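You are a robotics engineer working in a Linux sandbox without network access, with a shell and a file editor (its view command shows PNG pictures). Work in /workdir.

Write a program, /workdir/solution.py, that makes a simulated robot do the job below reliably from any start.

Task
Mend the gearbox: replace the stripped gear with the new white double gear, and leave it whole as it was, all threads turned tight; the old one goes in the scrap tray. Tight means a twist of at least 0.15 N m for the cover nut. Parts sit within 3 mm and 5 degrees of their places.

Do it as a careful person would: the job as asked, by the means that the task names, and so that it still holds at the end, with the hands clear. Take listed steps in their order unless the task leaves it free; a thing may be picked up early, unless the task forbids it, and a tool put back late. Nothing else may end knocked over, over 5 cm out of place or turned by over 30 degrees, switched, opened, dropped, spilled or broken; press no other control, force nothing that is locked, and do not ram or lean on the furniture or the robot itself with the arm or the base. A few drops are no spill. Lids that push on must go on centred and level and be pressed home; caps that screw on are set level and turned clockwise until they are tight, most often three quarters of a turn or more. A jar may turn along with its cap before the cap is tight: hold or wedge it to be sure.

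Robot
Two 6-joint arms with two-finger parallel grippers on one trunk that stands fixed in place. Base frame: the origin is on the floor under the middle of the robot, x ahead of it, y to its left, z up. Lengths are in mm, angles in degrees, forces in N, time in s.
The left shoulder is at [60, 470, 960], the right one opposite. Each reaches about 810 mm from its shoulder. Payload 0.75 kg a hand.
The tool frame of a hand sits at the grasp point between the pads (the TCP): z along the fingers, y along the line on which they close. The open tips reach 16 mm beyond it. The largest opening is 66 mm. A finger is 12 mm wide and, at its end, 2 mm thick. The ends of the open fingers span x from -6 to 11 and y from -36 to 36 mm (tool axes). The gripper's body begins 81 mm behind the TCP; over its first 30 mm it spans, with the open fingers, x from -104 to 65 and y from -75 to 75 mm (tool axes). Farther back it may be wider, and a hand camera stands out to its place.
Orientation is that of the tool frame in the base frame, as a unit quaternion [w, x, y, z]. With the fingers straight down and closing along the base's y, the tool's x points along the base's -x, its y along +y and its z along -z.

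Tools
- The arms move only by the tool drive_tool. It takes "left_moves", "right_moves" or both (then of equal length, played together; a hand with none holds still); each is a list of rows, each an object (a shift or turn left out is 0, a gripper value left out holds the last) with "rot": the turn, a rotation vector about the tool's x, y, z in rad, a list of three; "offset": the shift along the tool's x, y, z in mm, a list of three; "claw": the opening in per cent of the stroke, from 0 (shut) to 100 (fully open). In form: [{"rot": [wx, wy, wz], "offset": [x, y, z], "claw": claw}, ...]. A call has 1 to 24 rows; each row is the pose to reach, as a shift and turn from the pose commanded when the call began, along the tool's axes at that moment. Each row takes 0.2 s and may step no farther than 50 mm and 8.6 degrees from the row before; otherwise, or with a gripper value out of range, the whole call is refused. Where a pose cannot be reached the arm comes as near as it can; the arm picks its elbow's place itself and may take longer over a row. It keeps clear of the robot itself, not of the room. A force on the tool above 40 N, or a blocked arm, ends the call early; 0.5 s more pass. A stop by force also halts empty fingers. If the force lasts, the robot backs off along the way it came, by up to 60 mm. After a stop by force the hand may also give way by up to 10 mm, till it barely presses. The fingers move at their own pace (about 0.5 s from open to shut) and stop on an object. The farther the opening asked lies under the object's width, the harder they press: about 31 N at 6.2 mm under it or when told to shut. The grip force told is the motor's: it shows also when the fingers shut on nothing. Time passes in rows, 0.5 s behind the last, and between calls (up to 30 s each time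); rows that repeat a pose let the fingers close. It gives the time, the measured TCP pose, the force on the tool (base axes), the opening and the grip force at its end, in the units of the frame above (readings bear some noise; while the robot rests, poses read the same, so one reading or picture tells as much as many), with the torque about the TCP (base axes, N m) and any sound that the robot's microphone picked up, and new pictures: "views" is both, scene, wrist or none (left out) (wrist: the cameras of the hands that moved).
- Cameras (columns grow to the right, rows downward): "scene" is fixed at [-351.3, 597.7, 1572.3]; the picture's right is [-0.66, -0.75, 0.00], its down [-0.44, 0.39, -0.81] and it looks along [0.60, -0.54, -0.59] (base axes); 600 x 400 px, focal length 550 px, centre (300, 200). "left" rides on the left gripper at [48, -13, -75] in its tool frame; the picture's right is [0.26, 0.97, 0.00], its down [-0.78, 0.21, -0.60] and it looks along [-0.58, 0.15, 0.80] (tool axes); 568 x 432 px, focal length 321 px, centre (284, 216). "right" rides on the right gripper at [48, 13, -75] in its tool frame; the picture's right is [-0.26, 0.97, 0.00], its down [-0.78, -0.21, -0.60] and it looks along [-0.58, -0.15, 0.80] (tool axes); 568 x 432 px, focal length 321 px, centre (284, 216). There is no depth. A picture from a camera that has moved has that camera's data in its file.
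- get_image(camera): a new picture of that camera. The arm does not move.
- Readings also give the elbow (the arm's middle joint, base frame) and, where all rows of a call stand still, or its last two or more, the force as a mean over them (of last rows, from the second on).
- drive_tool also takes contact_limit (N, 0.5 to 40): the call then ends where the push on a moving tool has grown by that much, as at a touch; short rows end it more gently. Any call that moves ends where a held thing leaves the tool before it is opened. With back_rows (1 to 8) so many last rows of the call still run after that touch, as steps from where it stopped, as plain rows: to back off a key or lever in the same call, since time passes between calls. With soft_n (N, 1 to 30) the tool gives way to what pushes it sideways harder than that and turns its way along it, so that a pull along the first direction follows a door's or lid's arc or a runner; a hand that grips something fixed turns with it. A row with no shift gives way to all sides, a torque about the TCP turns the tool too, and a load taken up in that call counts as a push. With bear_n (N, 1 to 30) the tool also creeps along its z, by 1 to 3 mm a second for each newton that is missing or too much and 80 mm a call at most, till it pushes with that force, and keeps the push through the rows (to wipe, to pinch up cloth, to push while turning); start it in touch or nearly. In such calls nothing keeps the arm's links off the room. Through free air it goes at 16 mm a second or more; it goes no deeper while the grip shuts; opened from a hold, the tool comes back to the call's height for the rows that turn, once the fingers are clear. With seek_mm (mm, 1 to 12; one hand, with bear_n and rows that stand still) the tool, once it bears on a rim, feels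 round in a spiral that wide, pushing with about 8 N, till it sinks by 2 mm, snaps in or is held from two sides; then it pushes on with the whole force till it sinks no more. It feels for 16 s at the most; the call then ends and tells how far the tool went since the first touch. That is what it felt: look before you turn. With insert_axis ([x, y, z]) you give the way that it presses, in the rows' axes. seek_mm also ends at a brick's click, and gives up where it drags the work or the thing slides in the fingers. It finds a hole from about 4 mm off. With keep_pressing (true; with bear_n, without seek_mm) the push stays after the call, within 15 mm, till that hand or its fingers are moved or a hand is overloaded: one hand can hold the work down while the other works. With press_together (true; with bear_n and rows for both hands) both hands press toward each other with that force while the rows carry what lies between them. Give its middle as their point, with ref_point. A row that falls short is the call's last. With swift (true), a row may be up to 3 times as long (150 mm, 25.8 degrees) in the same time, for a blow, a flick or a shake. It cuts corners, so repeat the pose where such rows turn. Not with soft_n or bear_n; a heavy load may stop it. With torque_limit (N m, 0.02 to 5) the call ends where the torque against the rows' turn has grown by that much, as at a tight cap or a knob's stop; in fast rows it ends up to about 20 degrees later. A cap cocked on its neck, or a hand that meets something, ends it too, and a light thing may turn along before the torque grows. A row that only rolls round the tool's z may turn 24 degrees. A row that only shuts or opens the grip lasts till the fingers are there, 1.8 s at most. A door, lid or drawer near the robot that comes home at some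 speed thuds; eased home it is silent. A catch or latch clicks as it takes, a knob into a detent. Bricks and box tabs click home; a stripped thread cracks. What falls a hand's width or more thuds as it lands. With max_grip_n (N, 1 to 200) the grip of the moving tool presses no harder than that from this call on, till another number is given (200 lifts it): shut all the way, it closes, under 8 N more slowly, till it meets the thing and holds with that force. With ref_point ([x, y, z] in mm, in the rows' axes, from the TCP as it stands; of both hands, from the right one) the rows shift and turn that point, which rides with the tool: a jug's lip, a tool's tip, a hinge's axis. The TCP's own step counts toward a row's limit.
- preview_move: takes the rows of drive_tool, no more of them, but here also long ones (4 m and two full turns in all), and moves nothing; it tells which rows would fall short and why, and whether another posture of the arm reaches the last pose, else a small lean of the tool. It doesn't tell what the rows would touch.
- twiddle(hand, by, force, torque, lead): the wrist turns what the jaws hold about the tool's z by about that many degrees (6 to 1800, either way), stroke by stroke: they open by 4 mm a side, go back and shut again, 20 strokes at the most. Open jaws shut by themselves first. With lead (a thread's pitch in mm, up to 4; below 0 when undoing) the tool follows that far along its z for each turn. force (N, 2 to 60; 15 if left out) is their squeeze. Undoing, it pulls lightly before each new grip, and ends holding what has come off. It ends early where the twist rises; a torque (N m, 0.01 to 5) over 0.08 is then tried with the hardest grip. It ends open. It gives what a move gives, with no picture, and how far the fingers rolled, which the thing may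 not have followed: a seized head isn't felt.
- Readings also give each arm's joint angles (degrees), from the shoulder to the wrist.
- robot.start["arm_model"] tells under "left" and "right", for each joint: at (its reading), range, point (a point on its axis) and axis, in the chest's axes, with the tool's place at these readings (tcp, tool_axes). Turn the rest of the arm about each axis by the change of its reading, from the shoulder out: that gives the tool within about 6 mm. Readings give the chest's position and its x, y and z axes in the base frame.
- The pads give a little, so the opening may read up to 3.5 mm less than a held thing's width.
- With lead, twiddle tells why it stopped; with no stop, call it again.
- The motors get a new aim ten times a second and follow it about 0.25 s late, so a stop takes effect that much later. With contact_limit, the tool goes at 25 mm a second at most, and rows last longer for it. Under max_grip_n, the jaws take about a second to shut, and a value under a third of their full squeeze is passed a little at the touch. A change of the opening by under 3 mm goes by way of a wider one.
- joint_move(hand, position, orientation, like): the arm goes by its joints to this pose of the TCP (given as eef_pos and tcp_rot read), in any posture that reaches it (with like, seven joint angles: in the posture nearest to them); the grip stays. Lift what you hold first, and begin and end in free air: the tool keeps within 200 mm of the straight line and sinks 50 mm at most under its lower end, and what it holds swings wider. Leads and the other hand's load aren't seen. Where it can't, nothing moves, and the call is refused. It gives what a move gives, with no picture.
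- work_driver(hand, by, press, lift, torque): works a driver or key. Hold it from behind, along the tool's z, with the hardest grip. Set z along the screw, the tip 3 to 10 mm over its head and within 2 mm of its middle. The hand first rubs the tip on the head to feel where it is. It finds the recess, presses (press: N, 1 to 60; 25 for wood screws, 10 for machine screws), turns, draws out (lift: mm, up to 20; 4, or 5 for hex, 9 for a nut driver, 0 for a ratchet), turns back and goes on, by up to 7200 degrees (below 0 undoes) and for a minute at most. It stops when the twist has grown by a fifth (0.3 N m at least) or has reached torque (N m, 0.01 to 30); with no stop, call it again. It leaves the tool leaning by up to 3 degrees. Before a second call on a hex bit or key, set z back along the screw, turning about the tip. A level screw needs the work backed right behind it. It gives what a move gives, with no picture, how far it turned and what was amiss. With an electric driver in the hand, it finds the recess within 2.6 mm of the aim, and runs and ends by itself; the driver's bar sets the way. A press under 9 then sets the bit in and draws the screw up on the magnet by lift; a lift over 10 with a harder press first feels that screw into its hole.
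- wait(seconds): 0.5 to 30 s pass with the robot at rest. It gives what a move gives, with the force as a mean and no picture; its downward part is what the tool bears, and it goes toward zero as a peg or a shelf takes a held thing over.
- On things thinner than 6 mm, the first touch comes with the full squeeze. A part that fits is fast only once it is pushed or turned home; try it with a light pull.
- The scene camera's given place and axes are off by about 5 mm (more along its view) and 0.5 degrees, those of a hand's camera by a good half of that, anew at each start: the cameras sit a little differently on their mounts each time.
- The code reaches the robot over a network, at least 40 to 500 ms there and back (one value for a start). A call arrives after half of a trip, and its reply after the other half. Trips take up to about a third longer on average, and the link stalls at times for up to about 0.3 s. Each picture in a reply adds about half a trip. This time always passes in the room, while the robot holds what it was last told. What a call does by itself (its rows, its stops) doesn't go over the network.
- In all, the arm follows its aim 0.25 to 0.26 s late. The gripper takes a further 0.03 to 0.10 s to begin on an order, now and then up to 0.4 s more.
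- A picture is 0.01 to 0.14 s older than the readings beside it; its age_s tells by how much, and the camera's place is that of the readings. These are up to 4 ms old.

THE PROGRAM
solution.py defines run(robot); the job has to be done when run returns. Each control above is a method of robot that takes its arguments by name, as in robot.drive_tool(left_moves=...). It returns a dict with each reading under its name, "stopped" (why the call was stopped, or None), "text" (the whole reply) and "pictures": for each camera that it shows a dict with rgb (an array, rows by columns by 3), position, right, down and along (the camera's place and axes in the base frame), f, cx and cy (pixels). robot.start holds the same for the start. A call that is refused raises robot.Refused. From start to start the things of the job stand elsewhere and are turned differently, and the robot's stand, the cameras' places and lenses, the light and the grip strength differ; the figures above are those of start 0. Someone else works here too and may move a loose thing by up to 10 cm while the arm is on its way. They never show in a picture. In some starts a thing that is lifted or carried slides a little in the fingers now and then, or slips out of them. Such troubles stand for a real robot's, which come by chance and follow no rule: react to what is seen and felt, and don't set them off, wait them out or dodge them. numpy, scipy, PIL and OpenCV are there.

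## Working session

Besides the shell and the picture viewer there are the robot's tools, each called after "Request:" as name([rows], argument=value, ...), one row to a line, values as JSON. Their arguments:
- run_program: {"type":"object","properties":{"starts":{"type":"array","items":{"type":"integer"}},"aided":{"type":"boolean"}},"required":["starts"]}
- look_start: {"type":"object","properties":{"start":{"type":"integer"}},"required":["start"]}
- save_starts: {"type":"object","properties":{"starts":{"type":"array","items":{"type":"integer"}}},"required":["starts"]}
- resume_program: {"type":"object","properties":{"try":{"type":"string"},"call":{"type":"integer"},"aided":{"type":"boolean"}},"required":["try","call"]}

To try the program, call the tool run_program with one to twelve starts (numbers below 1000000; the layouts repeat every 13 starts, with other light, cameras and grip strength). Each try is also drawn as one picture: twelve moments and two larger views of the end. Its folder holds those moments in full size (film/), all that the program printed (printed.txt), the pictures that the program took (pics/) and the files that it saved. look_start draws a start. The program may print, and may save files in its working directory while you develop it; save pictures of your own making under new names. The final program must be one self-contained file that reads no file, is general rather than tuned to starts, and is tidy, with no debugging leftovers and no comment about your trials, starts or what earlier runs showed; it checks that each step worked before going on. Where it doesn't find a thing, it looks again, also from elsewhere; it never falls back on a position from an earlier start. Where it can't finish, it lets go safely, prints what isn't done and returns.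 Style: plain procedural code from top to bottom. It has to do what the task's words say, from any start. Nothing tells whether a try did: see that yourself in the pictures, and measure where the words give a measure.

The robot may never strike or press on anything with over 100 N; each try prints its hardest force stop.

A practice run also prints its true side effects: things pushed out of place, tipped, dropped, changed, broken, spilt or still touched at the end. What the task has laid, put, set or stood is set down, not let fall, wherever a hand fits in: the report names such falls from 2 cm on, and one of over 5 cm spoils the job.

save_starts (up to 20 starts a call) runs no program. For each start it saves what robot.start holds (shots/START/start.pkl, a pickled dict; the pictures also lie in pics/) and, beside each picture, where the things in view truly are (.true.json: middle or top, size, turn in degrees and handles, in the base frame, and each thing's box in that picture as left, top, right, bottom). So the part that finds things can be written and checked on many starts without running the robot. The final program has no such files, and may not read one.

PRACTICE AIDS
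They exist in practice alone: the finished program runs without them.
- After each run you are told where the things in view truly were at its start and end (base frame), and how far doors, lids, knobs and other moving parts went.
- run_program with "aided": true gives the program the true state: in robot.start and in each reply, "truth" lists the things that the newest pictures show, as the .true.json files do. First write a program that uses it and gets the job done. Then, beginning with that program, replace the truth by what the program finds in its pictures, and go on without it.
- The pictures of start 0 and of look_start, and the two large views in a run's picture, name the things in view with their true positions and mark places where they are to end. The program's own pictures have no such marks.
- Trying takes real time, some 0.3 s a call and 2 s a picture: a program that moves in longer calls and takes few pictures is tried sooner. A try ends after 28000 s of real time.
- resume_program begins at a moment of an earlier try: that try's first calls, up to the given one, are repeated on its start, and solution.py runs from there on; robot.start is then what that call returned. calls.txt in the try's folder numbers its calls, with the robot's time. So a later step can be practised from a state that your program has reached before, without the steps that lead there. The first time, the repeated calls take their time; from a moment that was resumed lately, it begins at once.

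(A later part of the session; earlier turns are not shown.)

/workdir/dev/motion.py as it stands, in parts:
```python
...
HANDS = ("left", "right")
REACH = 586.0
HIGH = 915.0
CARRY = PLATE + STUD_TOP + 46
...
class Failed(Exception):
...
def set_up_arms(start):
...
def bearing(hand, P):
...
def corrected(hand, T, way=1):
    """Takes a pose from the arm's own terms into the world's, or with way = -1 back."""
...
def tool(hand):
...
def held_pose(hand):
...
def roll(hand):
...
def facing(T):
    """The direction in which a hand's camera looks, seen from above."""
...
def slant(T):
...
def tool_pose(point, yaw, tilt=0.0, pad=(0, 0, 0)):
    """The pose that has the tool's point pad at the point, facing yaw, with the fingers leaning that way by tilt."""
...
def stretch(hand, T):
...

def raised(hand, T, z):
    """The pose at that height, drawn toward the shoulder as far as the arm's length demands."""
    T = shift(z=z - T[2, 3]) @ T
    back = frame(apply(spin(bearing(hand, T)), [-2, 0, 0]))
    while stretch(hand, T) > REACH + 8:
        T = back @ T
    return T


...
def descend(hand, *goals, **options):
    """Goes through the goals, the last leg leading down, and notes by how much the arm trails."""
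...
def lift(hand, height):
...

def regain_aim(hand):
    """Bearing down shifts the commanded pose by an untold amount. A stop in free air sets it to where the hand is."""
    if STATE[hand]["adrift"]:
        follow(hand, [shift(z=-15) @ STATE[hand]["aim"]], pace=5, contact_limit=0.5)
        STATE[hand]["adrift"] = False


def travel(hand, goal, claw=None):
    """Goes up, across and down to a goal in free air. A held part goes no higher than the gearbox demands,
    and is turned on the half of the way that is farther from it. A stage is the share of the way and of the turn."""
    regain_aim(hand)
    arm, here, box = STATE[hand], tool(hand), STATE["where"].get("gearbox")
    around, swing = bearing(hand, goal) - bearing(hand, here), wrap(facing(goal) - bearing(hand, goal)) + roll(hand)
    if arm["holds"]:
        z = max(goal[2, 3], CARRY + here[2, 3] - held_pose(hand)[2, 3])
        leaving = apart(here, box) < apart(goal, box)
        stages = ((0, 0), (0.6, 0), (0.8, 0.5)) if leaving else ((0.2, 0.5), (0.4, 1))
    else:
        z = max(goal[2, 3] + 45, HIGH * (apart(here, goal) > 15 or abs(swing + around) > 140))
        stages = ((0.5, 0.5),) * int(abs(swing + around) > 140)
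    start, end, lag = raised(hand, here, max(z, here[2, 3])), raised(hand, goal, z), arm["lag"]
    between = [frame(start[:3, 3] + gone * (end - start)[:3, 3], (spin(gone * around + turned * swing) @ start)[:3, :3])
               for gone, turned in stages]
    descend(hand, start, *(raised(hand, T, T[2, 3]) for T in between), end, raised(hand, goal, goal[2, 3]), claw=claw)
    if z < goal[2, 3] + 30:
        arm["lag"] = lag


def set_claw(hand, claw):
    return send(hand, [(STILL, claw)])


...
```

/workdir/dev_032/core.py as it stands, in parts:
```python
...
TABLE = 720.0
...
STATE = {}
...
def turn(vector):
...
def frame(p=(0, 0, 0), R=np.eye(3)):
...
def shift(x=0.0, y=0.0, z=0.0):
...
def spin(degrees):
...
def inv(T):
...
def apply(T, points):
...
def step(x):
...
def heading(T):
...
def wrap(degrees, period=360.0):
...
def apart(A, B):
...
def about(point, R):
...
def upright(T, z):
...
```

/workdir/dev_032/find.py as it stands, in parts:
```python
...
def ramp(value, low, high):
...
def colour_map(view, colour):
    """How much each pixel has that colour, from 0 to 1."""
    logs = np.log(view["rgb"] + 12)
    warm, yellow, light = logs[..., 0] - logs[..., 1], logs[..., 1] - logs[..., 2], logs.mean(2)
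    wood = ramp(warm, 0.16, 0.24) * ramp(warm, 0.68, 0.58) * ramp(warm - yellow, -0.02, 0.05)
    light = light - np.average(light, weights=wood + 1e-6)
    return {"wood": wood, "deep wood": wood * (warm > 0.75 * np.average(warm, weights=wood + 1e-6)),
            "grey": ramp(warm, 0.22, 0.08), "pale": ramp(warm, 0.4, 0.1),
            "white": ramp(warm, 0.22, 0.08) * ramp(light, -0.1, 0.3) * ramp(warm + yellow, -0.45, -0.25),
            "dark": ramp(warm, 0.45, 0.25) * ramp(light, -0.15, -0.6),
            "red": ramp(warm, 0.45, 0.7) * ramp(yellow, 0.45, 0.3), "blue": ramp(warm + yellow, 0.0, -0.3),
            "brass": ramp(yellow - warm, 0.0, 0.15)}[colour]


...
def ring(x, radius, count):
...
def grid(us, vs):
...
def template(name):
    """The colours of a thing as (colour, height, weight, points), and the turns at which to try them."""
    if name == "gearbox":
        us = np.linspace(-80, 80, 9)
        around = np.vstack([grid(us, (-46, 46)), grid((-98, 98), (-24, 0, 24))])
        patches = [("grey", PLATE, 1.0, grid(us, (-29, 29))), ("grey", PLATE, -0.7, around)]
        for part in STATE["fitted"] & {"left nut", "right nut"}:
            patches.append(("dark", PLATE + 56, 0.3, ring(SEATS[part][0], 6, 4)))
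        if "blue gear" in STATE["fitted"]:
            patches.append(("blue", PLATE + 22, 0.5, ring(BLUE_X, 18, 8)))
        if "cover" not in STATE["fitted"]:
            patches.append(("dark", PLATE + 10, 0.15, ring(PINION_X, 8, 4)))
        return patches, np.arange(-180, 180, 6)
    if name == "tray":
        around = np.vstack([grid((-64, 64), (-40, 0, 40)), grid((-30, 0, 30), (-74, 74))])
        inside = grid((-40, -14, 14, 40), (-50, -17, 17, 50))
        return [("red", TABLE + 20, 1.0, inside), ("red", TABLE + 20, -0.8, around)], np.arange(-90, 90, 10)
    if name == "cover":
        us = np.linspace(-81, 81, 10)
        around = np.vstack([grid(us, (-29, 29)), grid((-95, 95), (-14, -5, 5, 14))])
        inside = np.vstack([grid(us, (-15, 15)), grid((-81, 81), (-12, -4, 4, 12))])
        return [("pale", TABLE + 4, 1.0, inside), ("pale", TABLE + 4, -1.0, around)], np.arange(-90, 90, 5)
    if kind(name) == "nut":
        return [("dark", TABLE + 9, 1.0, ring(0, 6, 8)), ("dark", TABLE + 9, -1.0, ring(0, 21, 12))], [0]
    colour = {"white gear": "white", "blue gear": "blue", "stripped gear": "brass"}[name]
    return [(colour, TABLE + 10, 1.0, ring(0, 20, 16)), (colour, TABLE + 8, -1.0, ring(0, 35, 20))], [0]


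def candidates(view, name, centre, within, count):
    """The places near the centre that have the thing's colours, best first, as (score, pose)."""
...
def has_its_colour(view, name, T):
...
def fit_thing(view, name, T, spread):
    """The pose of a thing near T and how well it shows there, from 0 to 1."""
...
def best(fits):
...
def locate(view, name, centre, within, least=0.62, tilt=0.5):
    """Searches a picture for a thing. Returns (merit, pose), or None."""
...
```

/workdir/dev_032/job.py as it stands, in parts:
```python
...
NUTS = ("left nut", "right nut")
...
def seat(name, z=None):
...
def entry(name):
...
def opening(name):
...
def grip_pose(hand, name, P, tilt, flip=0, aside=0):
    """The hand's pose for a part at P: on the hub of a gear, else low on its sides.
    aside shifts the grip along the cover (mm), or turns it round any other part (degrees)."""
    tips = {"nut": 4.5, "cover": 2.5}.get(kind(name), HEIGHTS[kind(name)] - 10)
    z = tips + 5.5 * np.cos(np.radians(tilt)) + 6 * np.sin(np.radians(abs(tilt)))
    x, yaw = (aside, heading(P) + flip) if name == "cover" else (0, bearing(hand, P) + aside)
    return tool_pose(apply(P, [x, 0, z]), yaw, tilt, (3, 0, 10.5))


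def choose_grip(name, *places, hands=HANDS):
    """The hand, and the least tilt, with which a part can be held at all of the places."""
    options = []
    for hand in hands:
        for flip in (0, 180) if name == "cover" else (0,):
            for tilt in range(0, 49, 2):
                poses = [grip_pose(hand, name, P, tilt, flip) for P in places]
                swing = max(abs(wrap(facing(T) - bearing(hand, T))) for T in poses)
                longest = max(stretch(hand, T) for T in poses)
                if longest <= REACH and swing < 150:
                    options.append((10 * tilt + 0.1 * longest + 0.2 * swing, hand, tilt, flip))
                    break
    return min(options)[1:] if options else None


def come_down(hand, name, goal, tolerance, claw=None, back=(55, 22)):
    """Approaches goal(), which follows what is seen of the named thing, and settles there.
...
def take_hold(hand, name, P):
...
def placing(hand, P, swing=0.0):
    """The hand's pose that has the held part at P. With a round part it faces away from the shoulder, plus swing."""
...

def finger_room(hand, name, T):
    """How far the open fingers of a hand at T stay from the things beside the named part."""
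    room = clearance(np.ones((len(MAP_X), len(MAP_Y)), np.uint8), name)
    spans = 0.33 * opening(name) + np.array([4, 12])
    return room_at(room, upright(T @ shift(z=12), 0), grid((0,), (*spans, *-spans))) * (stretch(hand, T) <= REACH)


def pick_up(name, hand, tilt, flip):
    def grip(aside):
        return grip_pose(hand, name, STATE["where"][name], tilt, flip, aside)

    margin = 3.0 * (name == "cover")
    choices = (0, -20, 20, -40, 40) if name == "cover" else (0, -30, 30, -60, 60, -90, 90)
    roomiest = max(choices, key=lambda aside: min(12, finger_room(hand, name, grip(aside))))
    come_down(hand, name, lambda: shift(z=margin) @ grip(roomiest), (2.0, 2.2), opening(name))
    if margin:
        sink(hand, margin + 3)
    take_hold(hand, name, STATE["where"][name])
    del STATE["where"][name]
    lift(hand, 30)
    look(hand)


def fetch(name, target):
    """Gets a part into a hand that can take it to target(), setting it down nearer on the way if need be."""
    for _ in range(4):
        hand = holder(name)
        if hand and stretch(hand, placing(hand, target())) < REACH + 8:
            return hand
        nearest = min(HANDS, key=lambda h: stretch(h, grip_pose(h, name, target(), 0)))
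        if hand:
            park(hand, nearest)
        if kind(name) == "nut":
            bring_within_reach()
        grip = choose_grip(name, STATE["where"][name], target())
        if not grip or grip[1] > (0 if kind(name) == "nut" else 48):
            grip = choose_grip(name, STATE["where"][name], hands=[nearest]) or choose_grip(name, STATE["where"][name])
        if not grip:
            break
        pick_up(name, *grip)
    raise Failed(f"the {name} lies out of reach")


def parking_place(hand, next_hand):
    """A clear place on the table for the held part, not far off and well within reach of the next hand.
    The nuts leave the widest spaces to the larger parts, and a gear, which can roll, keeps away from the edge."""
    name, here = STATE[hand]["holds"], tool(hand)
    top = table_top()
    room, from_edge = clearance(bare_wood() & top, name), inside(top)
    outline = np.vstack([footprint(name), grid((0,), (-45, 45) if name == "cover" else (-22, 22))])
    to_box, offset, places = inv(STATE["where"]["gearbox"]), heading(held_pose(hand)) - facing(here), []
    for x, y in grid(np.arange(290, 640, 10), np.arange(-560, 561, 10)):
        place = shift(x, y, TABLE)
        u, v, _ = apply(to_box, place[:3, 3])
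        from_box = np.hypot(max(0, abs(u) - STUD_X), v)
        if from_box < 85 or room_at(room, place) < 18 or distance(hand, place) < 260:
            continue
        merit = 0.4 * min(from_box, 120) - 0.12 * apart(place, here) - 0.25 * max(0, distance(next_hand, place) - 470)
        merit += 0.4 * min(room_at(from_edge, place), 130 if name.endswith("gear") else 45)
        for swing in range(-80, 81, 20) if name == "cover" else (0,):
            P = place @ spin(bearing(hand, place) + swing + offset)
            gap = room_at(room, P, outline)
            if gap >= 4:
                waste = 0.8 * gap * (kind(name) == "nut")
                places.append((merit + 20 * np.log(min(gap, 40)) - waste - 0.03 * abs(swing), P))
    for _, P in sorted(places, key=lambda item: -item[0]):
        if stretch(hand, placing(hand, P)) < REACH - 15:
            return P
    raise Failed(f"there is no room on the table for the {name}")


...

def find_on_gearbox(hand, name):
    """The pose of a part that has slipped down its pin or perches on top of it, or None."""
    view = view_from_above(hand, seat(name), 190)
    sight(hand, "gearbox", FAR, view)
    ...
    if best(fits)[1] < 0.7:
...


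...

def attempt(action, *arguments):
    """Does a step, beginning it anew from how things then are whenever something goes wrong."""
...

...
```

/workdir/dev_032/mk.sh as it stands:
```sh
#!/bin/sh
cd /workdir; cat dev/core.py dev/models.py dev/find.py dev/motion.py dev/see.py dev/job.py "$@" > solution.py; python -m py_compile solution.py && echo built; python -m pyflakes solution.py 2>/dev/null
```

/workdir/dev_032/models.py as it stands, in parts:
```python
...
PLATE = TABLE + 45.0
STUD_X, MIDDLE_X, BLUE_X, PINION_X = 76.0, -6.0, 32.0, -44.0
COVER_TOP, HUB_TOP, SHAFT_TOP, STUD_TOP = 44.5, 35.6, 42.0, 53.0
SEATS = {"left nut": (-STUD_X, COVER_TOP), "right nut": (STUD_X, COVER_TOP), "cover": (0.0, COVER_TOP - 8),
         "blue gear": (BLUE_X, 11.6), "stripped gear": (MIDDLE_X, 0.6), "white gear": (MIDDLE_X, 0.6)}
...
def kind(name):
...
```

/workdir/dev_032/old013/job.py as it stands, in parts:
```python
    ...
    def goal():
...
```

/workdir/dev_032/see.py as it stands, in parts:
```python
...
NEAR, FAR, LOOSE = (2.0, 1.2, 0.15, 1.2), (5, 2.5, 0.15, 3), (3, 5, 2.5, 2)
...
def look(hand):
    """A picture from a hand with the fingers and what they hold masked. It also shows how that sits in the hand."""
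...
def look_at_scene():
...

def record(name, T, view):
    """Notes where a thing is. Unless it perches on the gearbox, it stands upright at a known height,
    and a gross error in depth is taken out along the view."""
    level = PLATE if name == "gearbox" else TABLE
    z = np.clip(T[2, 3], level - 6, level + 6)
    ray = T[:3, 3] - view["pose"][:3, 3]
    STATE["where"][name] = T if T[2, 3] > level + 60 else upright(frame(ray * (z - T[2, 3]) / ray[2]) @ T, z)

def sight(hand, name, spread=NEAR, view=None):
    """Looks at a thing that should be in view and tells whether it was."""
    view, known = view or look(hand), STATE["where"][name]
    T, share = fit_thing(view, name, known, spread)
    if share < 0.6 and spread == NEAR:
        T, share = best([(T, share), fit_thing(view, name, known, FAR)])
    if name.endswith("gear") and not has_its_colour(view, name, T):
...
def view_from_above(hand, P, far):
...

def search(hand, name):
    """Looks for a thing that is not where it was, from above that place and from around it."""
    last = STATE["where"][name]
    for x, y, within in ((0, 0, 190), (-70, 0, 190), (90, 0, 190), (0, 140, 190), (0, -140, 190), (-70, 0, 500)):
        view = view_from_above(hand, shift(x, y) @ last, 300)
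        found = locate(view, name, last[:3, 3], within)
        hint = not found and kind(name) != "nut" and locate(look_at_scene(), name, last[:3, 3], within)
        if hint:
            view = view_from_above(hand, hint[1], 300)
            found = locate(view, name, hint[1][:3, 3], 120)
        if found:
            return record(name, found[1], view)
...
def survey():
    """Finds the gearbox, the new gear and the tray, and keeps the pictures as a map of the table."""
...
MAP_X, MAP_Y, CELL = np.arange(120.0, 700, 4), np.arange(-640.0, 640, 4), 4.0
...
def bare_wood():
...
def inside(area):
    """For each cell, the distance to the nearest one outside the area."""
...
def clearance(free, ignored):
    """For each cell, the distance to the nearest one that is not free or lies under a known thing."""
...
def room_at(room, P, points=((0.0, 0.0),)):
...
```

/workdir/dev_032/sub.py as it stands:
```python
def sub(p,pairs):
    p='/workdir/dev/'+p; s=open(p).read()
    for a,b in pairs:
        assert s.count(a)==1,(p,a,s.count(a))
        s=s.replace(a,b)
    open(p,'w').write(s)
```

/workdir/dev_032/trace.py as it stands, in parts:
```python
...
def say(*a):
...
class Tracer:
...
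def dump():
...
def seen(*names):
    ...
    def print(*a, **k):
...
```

View /tmp/a.png

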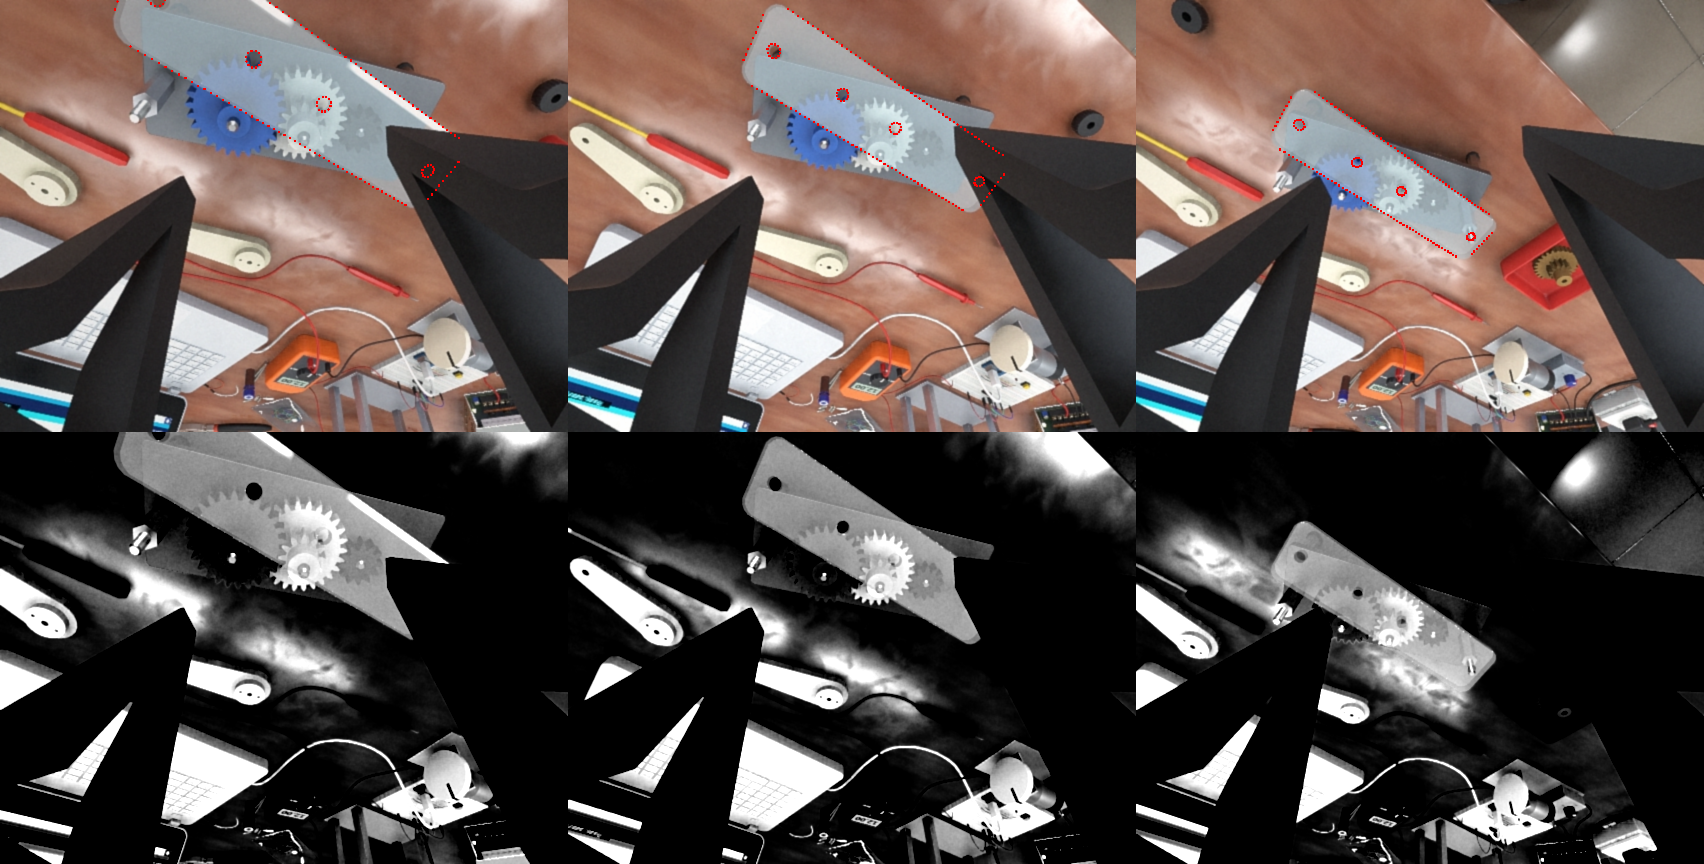

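```bash
cd /workdir/dev; python - <<'EOF'
from sub import sub
sub('find.py',[('''            "grey": ramp(warm, 0.22, 0.08), "pale": ramp(warm, 0.4, 0.1),
''','''            "grey": ramp(warm, 0.22, 0.08), "pale": ramp(warm, 0.4, 0.1),
            "milky": ramp(warm, 0.4, 0.1) * ramp(light, 0, 0.6),
'''),
('''        return [("pale", TABLE + 4, 1.0, inside), ("pale", TABLE + 4, -1.0, around)], np.arange(-90, 90, 5)
''','''        patches = [(colour, TABLE + 4, weight, points) for colour in ("pale", "milky")
                   for weight, points in ((0.6, inside), (-0.6, around))]
        return patches, np.arange(-90, 90, 5)
''')])
s=open('find.py').read()
s+='''

def locate_askew(view, name, centre, within):
    """Searches a picture for a gear or the cover at any height and slant. Returns (pose, share)."""
    if name == "cover":
        slants = [spin(end) @ frame(R=turn([x, 0, 0])) for end in (0, 180) for x in np.linspace(-1, 1, 5)]
    else:
        slants = [frame(R=turn([x, y, 0])) for x, y in [(0, 0), *ring(0, 0.35, 6), *ring(0, 0.7, 12)]]
    fits = []
    for level in range(0, 101, 20):
        lowered = dict(view, pose=shift(z=-level) @ view["pose"])
        for _, guess in candidates(lowered, name, centre, within, 3 if name == "cover" else 2):
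            fits += [fit_thing(view, name, shift(z=level) @ guess @ P, (5, 8, 8, 4)) for P in slants]
    T, share = best(fit_thing(view, name, T, LOOSE) for T, _ in sorted(fits, key=lambda item: -item[1])[:8])
    return T, share * has_its_colour(view, name, T)
'''
open('find.py','w').write(s)
sub('see.py',[('''def record(name, T, view):
    """Notes where a thing is. Unless it perches on the gearbox, it stands upright at a known height,
    and a gross error in depth is taken out along the view."""
''','''def lies_askew(name, P):
    return name not in ("gearbox", "tray") and (P[2, 3] > TABLE + 35 or slant(P) > 8)


def record(name, T, view):
    """Notes where a thing is. Unless it has fallen askew, it stands upright at a known height,
    and a gross error in depth is taken out along the view."""
'''),
('''T if T[2, 3] > level + 60 else upright''','''T if lies_askew(name, T) else upright'''),
('''    T, share = fit_thing(view, name, known, spread)
    if share < 0.6 and spread == NEAR:
''','''    T, share = fit_thing(view, name, known, LOOSE if lies_askew(name, known) else spread)
    if share < 0.6 and spread == NEAR:
'''),
('''def search(hand, name):
    """Looks for a thing that is not where it was, from above that place and from around it."""
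    last = STATE["where"][name]
''','''def search(hand, name, fallen=False):
    """Looks for a thing that is not where it was, from above that place and from around it."""
    last = upright(STATE["where"][name], PLATE if name == "gearbox" else TABLE)
'''),
('''        found = locate(view, name, last[:3, 3], within)
        hint =''','''        found = locate(view, name, last[:3, 3], within)
        if fallen:
            T, share = locate_askew(view, name, last[:3, 3], 190)
            if share > max(0.7, fit_thing(view, name, found[1], NEAR)[1] + 0.06 if found else 0):
                found = (share, T)
        hint ='''),
])
s=open('job.py').read()
a=s.index('def find_on_gearbox'); b=s.index('def attempt')
s=s[:a]+'''def back_on_its_pin(hand, name):
    """Looks whether a part has slipped straight down its pin, and notes how far."""
    view = view_from_above(hand, seat(name), 190)
    sight(hand, "gearbox", FAR, view)
    levels = np.arange(SEATS[name][1], entry(name) + 1, 4)
    T, share = best(fit_thing(view, name, seat(name, z), (1, 1.5, 1, 1)) for z in levels)
    if share < 0.7 or apart(T, seat(name)) > 4 or name.endswith("gear") and not has_its_colour(view, name, T):
        return False
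    above = T[2, 3] - seat(name, SEATS[name][1])[2, 3]
    STATE["fitted"].add(name)
    if kind(name) != "nut" and above > 2.5:
        STATE["slack"][name] = above
    return True


def fouling(T, name):
    """How deep a hand at T, closing on the named part, reaches into the gearbox or the table."""
    gap = 0.33 * opening(name)
    tips = [(x, y, 16) for x in (-2, 4, 10) for y in (gap + 3, gap - 3, 24 if name == "cover" else 11)]
    shanks = [(x, gap + 0.4 * (16 - z) + 3, z) for x in (-14, 0, 14) for z in (0, -15, -30, -45)]
    body = [(x, y, -81) for x in range(-100, 66, 15) for y in range(0, 76, 15)]
    half = np.array(tips + shanks + body, float)
    u, v, z = apply(inv(STATE["where"]["gearbox"]) @ T, np.vstack([half, half * [1, -1, 1]])).T
    solids = [(-STUD_X, 9, STUD_TOP), (STUD_X, 9, STUD_TOP), (PINION_X, 15, 14)]
    solids += [(x, 6, SHAFT_TOP) for x in (MIDDLE_X, BLUE_X)]
    for x, bottom in (SEATS[gear] for gear in STATE["fitted"] if gear.endswith("gear")):
        solids += [(x, 29, bottom + 10), (x, 12, HUB_TOP)]
    top = np.where((abs(u) < 90) & (abs(v) < 38), 0.0, TABLE - PLATE)
    for x, radius, level in solids:
        top[np.hypot(u - x, v) < radius] = np.maximum(top[np.hypot(u - x, v) < radius], level)
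    return np.clip(top - z, 0, 10).sum()


def grasp_askew(name):
    """Takes hold of a part that has fallen on or against something, square to its sides and clear of the gearbox."""
    def pose(hand, *grip):
        P = STATE["where"][name]
        level = upright(P, P[2, 3])
        return P @ inv(level) @ grip_pose(hand, name, level, *grip)

    def misfit(option):
        (hand, tilt, _, aside), T = option, pose(*option)
        swing = abs(wrap(facing(T) - bearing(hand, T)))
        return (3 * fouling(T, name) + slant(T) + 0.5 * abs(tilt) + 0.05 * swing + 0.3 * abs(aside) * (name == "cover")
                + 1000 * (swing > 150 or stretch(hand, T) > REACH))

    ways = grid((0, 180), range(-50, 51, 10)) if name == "cover" else grid((0,), range(-150, 151, 10))
    choice = min(((hand, tilt, *way) for hand in HANDS for tilt in range(-20, 41, 5) for way in ways), key=misfit)
    come_down(choice[0], name, lambda: pose(*choice), (2, 2.2), opening(name))
    take_hold(choice[0], name, STATE["where"][name])
    del STATE["where"][name]
    return choice[0]


def recover(hand):
    """Finds the part that has slipped out of the hand: back on its pin, on the table, or askew on something."""
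    name, last = STATE[hand]["lost"]
    lift(hand, 30)
    if apart(last, seat(name)) > 30 or not back_on_its_pin(hand, name):
        STATE["where"].setdefault(name, last)
        search(hand, name, fallen=kind(name) != "nut")
        if lies_askew(name, STATE["where"][name]):
            taker = grasp_askew(name)
            STATE[hand]["lost"] = None
            lift(taker, 35)
            look(taker)
    STATE[hand]["lost"] = None


'''+s[b:]
open('job.py','w').write(s)
sub('job.py',[('''        if hand and stretch(hand, placing(hand, target())) < REACH + 8:
            return hand
''','''        if hand and within_reach(hand, placing(hand, target()), 8):
            return hand
'''),
('''        return (3 * fouling(T, name) + slant(T) + 0.5 * abs(tilt) + 0.05 * swing + 0.3 * abs(aside) * (name == "cover")
                + 1000 * (swing > 150 or stretch(hand, T) > REACH))
''','''        return (3 * fouling(T, name) + slant(T) + 0.5 * abs(tilt) + 0.05 * swing_of(hand, T)
                + 0.3 * abs(aside) * (name == "cover") + 1000 * (not within_reach(hand, T)))
'''),
('''        swing = abs(wrap(facing(T) - bearing(hand, T)))
        return (3''','''        return (3'''),
('''                swing = max(abs(wrap(facing(T) - bearing(hand, T))) for T in poses)
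                longest = max(stretch(hand, T) for T in poses)
                if longest <= REACH and swing < 150:
                    options''','''                if all(within_reach(hand, T) for T in poses):
                    longest, swing = max(stretch(hand, T) for T in poses), max(swing_of(hand, T) for T in poses)
                    options'''),
])
sub('motion.py',[('''def raised(hand, T, z):''','''def swing_of(hand, T):
    return abs(wrap(facing(T) - bearing(hand, T)))


def within_reach(hand, T, leeway=0):
    return stretch(hand, T) <= REACH + leeway and swing_of(hand, T) < 150 + leeway


def raised(hand, T, z):''')])
EOF
grep -n "lost" job.py see.py motion.py; grep -n 'def search' -A22 see.py
```

```text
job.py:305:        STATE[hand]["lost"] = (name, upright(known, TABLE))
job.py:602:    name, last = STATE[hand]["lost"]
job.py:609:            STATE[hand]["lost"] = None
job.py:612:    STATE[hand]["lost"] = None
job.py:620:                if STATE[hand]["lost"] and action != withdraw:
motion.py:26:                       "holds": None, "lost": None, "adrift": False,
motion.py:129:        arm.update(holds=None, lost=(name, upright(held_pose(hand), TABLE)))
84:def search(hand, name, fallen=False):
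85-    """Looks for a thing that is not where it was, from above that place and from around it."""
86-    last = upright(STATE["where"][name], PLATE if name == "gearbox" else TABLE)
87-    for x, y, within in ((0, 0, 190), (-70, 0, 190), (90, 0, 190), (0, 140, 190), (0, -140, 190), (-70, 0, 500)):
88-        view = view_from_above(hand, shift(x, y) @ last, 300)
89-        found = locate(view, name, last[:3, 3], within)
90-        if fallen:
91-            T, share = locate_askew(view, name, last[:3, 3], 190)
92-            if share > max(0.7, fit_thing(view, name, found[1], NEAR)[1] + 0.06 if found else 0):
93-                found = (share, T)
94-        hint = not found and kind(name) != "nut" and locate(look_at_scene(), name, last[:3, 3], within)
95-        if hint:
96-            view = view_from_above(hand, hint[1], 300)
97-            found = locate(view, name, hint[1][:3, 3], 120)
98-        if found:
99-            return record(name, found[1], view)
100-    raise Failed(f"the {name} is nowhere to be seen")
101-
102-
103-def check(hand, name, view=None):
104-    """Looks at a thing that the hand has just left."""
105-    if not sight(hand, name, FAR, view):
106-        search(hand, name)
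```

```bash
cd /workdir/dev; python - <<'EOF'
from sub import sub
s=open('job.py').read()
a=s.index('def back_on_its_pin'); b=s.index('def attempt')
s=s[:a]+'''def back_on_its_pin(hand, name):
    """Looks whether a part has slipped straight down its pin, and notes how far."""
    view = view_from_above(hand, seat(name), 190)
    sight(hand, "gearbox", FAR, view)
    T, share = best(fit_thing(view, name, seat(name, z), spread) for spread in ((1, 1.5, 1, 1), (4, 4, 5, 3))
                    for z in np.arange(SEATS[name][1], entry(name) + 1, 4))
    wrong_colour = name.endswith("gear") and not has_its_colour(view, name, T)
    if share < 0.6 or wrong_colour or slant(T) > 6 or apart(T, seat(name)) > 4:
        return False
    above = T[2, 3] - seat(name, SEATS[name][1])[2, 3]
    if kind(name) != "nut" and above > 2.5:
        STATE["slack"][name] = above
    STATE["fitted"].add(name)
    STATE["where"].pop(name, None)
    return True


def recover(hand):
    """Finds the part that has slipped out of the hand. One that lies askew or close by the gearbox is picked up."""
    name, last = STATE[hand]["lost"]
    lift(hand, 30)
    if apart(last, seat(name)) > 30 or not back_on_its_pin(hand, name):
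        STATE["where"][name] = last
        search(hand, name, fallen=kind(name) != "nut")
        P = STATE["where"][name]
        grip = choose_grip(name, P)
        if grip and (lies_askew(name, P) or from_gearbox(P) < 75):
            pick_up(name, *grip)
    STATE[hand]["lost"] = None


'''+s[b:]
open('job.py','w').write(s)
sub('job.py',[('''    """The hand's pose for a part at P: on the hub of a gear, else low on its sides.
''','''    """The hand's pose for a part at P, however that slants: on the hub of a gear, else low on its sides.
'''),
('''    return tool_pose(apply(P, [x, 0, z]), yaw, tilt, (3, 0, 10.5))
''','''    level = upright(P, P[2, 3])
    return P @ inv(level) @ tool_pose(apply(level, [x, 0, z]), yaw, tilt, (3, 0, 10.5))
'''),
('''def finger_room(hand, name, T):
    """How far the open fingers of a hand at T stay from the things beside the named part."""
    room = clearance(np.ones((len(MAP_X), len(MAP_Y)), np.uint8), name)
    spans = 0.33 * opening(name) + np.array([4, 12])
    return room_at(room, upright(T @ shift(z=12), 0), grid((0,), (*spans, *-spans))) * (stretch(hand, T) <= REACH)
''','''def finger_room(name, T):
    """How far the open fingers of a hand at T stay from the things beside the named part."""
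    room = clearance(np.ones((len(MAP_X), len(MAP_Y)), np.uint8), name)
    spans = 0.33 * opening(name) + np.array([4, 12])
    return room_at(room, upright(T @ shift(z=12), 0), grid((0,), (*spans, *-spans)))


def fouling(name, T):
    """How deep a hand at T, closing on the named part, reaches into the gearbox or the table."""
    gap = 0.33 * opening(name)
    tips = [(x, y, 16) for x in (-2, 4, 10) for y in (gap + 3, gap - 3, 24 if name == "cover" else 11)]
    shanks = [(x, gap + 9 - 0.4 * z, z) for x in (-14, 0, 14) for z in (0, -15, -30, -45)]
    half = np.array(tips + shanks + [(x, y, -81) for x in range(-100, 66, 15) for y in range(0, 76, 15)], float)
    u, v, z = apply(inv(STATE["where"]["gearbox"]) @ T, np.vstack([half, half * [1, -1, 1]])).T
    solids = [(-STUD_X, 9, STUD_TOP), (STUD_X, 9, STUD_TOP), (PINION_X, 15, 14)]
    solids += [(x, 6, SHAFT_TOP) for x in (MIDDLE_X, BLUE_X)]
    for x, bottom in (SEATS[part] for part in STATE["fitted"] if part.endswith("gear")):
        solids += [(x, 29, bottom + 10), (x, 12, HUB_TOP)]
    top = np.where((abs(u) < 90) & (abs(v) < 38), 0.0, TABLE - PLATE - 5)
    for x, radius, level in solids:
        top = np.where(np.hypot(u - x, v) < radius, np.maximum(top, level), top)
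    return np.clip(top - z, 0, 10).sum()
'''),
('''    margin = 3.0 * (name == "cover")
    choices = (0, -20, 20, -40, 40) if name == "cover" else (0, -30, 30, -60, 60, -90, 90)
    roomiest = max(choices, key=lambda aside: min(12, finger_room(hand, name, grip(aside))))
''','''    def merit(aside):
        T = grip(aside)
        return within_reach(hand, T), min(12, finger_room(name, T)) - fouling(name, T)

    margin = 3.0 * (name == "cover")
    choices = range(-50, 51, 10) if name == "cover" else range(-120, 121, 15)
    roomiest = max(sorted(choices, key=abs), key=merit)
'''),
('''    to_box, offset, places = inv(STATE["where"]["gearbox"]), heading(held_pose(hand)) - facing(here), []
''','''    offset, places = heading(held_pose(hand)) - facing(here), []
'''),
('''        u, v, _ = apply(to_box, place[:3, 3])
        from_box = np.hypot(max(0, abs(u) - STUD_X), v)
''','''        from_box = from_gearbox(place)
'''),
('''def parking_place(hand, next_hand):''','''def from_gearbox(P):
    """The distance from the line between the studs."""
    u, v, _ = apply(inv(STATE["where"]["gearbox"]), P[:3, 3])
    return np.hypot(max(0, abs(u) - STUD_X), v)


def parking_place(hand, next_hand):'''),
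])
sub('motion.py',[('''    between = [frame(start[:3, 3] + gone * (end - start)[:3, 3], (spin(gone * around + turned * swing) @ start)[:3, :3])
               for gone, turned in stages]
''','''    between = [about(end[:3, 3], spin(-way * around - turns * swing)[:3, :3]) @ end for way, turns in stages]
    between = [frame(way * (start - end)[:3, 3]) @ T for (way, _), T in zip(stages, between)]
''')])
s=open('motion.py').read()
a=s.index('def travel'); b=s.index('def set_claw')
s=s[:a]+'''def travel(hand, goal, claw=None):
    """Goes up, across and down to a goal in free air. A held part goes no higher than the gearbox demands and is
    turned at the end farther from it. A stage tells what share of the way and of the wrist's turn is still to go."""
    regain_aim(hand)
    arm, here = STATE[hand], tool(hand)
    around, swing = bearing(hand, goal) - bearing(hand, here), wrap(facing(goal) - bearing(hand, goal)) + roll(hand)
    if arm["holds"]:
        z = max(goal[2, 3], CARRY + here[2, 3] - held_pose(hand)[2, 3])
        leaving = from_gearbox(here) < from_gearbox(goal)
        stages = [(1, 1), (0.4, 1), (0.2, 0.5)] if leaving else [(0.8, 0.5), (0.6, 0)]
    else:
        z = max(goal[2, 3] + 45, HIGH * (apart(here, goal) > 15 or abs(swing + around) > 140))
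        stages = [(0.5, 0.5)] if abs(swing + around) > 140 else []
    way, end, lag = [raised(hand, here, max(z, here[2, 3]))], raised(hand, goal, z), arm["lag"]
    for ahead, unturned in stages:
        T = frame((end + ahead * (way[0] - end))[:3, 3], (spin(-ahead * around - unturned * swing) @ end)[:3, :3])
        way.append(raised(hand, T, T[2, 3]))
    descend(hand, *way, end, raised(hand, goal, goal[2, 3]), claw=claw)
    if z < goal[2, 3] + 30:
        arm["lag"] = lag


'''+s[b:]
open('motion.py','w').write(s)
# from_gearbox belongs before travel
s=open('job.py').read()
a=s.index('def from_gearbox'); b=s.index('def parking_place'); piece=s[a:b]
open('job.py','w').write(s[:a]+s[b:])
sub('motion.py',[('def regain_aim(hand):',piece+'def regain_aim(hand):')])
s=open('see.py').read()
a=s.index('def search'); b=s.index('def check')
s=s[:a]+'''def search(hand, name, fallen=False):
    """Looks for a thing that is not where it was, from above that place and from around it.
    A hint from the scene camera is followed far afield only where the table was bare."""
    last = upright(STATE["where"][name], PLATE if name == "gearbox" else TABLE)
    for x, y, within in ((0, 0, 190), (-70, 0, 190), (90, 0, 190), (0, 140, 190), (0, -140, 190), (-70, 0, 500)):
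        place = shift(x, y) @ last
        view = view_from_above(hand, place, 300)
        found = locate(view, name, place[:3, 3], within)
        if fallen:
            T, share = locate_askew(view, name, place[:3, 3], 190)
            if share > max(0.7, fit_thing(view, name, found[1], NEAR)[1] + 0.06 if found else 0):
                found = (share, T)
        hint = not found and kind(name) != "nut" and locate(look_at_scene(), name, last[:3, 3], within)
        if hint and (apart(hint[1], last) < 150 or room_at(inside(bare_wood()), hint[1]) > 0):
            view = view_from_above(hand, hint[1], 300)
            found = locate(view, name, hint[1][:3, 3], 120)
        if found:
            return record(name, found[1], view)
    raise Failed(f"the {name} is nowhere to be seen")


'''+s[b:]
open('see.py','w').write(s)
EOF
cat > inject.py <<'EOF'

# ---- dev: lets parts go near the gearbox
import random, sys
PLAN = {'armed': False, 'rng': None}
_send_t = send
def send(hand, rows, **options):
    name = STATE[hand]['holds']; fr = sys._getframe(1); names = []
    while fr and len(names) < 5: names.append(fr.f_code.co_name); fr = fr.f_back
    if PLAN['armed'] and name and kind(name) != 'nut' and 'travel' in names and not options:
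        aim = STATE[hand]['aim']; grip = STATE[hand]['grip']; lag = STATE[hand]['lag']
        Ps = [frame(-lag[:3]) @ corrected(hand, aim @ step(x)) @ grip for x, _ in rows]
        zone = [k for k, P in enumerate(Ps) if apart(P, seat(name)) > 6 and from_gearbox(P) < 75]
        if zone:
            k = PLAN['rng'].choice(zone); PLAN['armed'] = False
            say('----- inject', name, 'row', k, 'of', len(rows), 'zone', len(zone), 'rel', (inv(STATE['where']['gearbox']) @ Ps[k])[:3, 3])
            STATE[hand]['holds'] = None
            _send_t(hand, [(x, 100 if j > k else None) for j, (x, _) in enumerate((rows + rows[-1:] * 2)[:min(24, k + 3)])])
            STATE[hand]['lost'] = (name, upright(held_pose(hand), TABLE))
            STATE['robot'].wait(seconds=1); look_at_scene(); seen()
            raise Failed(f'the {name} was let go')
    return _send_t(hand, rows, **options)

def run(robot):
    robot = Tracer(robot); PLAN['rng'] = random.Random(int(robot.start['left_eef_pos'][0] * 1000 + robot.start['right_eef_pos'][1] * 77))
    STATE.update(robot=robot, reply=robot.start, where={}, views=[], blocked=[],
                 slack=dict.fromkeys(NUTS, 0.0), fitted={*NUTS, "cover", "blue gear", "stripped gear"})
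    set_up_arms(robot.start)
    try:
        survey()
        for name in NUTS: attempt(remove, name)
        for _ in range(3):
            for action, name in ((remove, 'cover'), (remove, 'blue gear'), (refit, 'blue gear'), (refit, 'cover')):
                PLAN['armed'] = name == 'cover' or PLAN['rng'].random() < 0.5
                attempt(action, name)
                if STATE['reply']['time_s'] > 800: return
    except Failed as trouble:
        print('Stopped:', trouble); look_at_scene(); seen()
    finally: dump()
EOF
cd /workdir; dev/mk.sh /workdir/dev/trace.py /workdir/dev/inject.py; cd dev; timeout 500 python t_flip2.py | cut -c1-330
```

```text
built
031_start115 204 d350 1.05/0/3 | 214 d334 1.19/0/3
031_start116 
031_start117 215 d291 1.45/-4/14 | 216 d291 1.45/-4/14
031_start118 
031_start119 228 d452 0.85/180/17 | 230 d436 none | 234 d439 none | 246 d433 none | 262 d426 none | 268 d428 none | 274 d421 none | 278 d431 none
031_start120 
031_start121 189 d286 1.31/-3/13 | 190 d286 1.30/-3/13
031_start122 
031_start123 
031_start124 
031_start125 
031_start126 234 d477 none | 236 d466 none | 239 d458 none | 246 d452 none | 256 d452 none
029_start103 
029_start104 193 d287 1.35/-4/11 | 194 d286 1.35/-3/11 | 207 d418 1.17/2/5 | 209 d407 none
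029_start105 146 d254 none | 148 d220 none | 156 d240 none | 165 d255 1.29/-1/11 | 167 d229 1.18/-1/11 | 170 d210 none | 174 d251 1.30/-1/10 | 178 d249 none | 184 d337 none | 185 d337 none | 188 d338 none | 190 d317 none | 202 d289 none | 204 d266 none | 207 d257 none | 223 d226 none | 225 d218 none | 229 d248 none | 243 d286 no
029_start106 
029_start107 
029_start108 184 d251 1.04/-2/10 | 192 d297 1.37/-2/3 | 193 d297 1.36/-2/3
029_start109 
029_start110 
029_start111 
029_start112 198 d414 none | 217 d331 1.54/3/23
029_start113 
029_start114 
027_start89 296 d286 1.45/1/9 | 312 d329 1.34/2/10T
028_start100 250 d419 none | 252 d409 none | 255 d397 none | 263 d386 none | 265 d377 none | 269 d393 none | 315 d291 1.53/-0/12
```

```bash
cd /workdir/dev; python - <<'EOF'
from sub import sub
sub('job.py',[('''min(12, finger_room(name, T)) - fouling(name, T)
''','''min(12, finger_room(name, T)) - fouling(name, T) - 0.04 * abs(aside)
'''),('''    roomiest = max(sorted(choices, key=abs), key=merit)
''','''    roomiest = max(choices, key=merit)
''')])
EOF
cd /workdir; dev/mk.sh /workdir/dev/trace.py /workdir/dev/inject.py
```

```text
built
```

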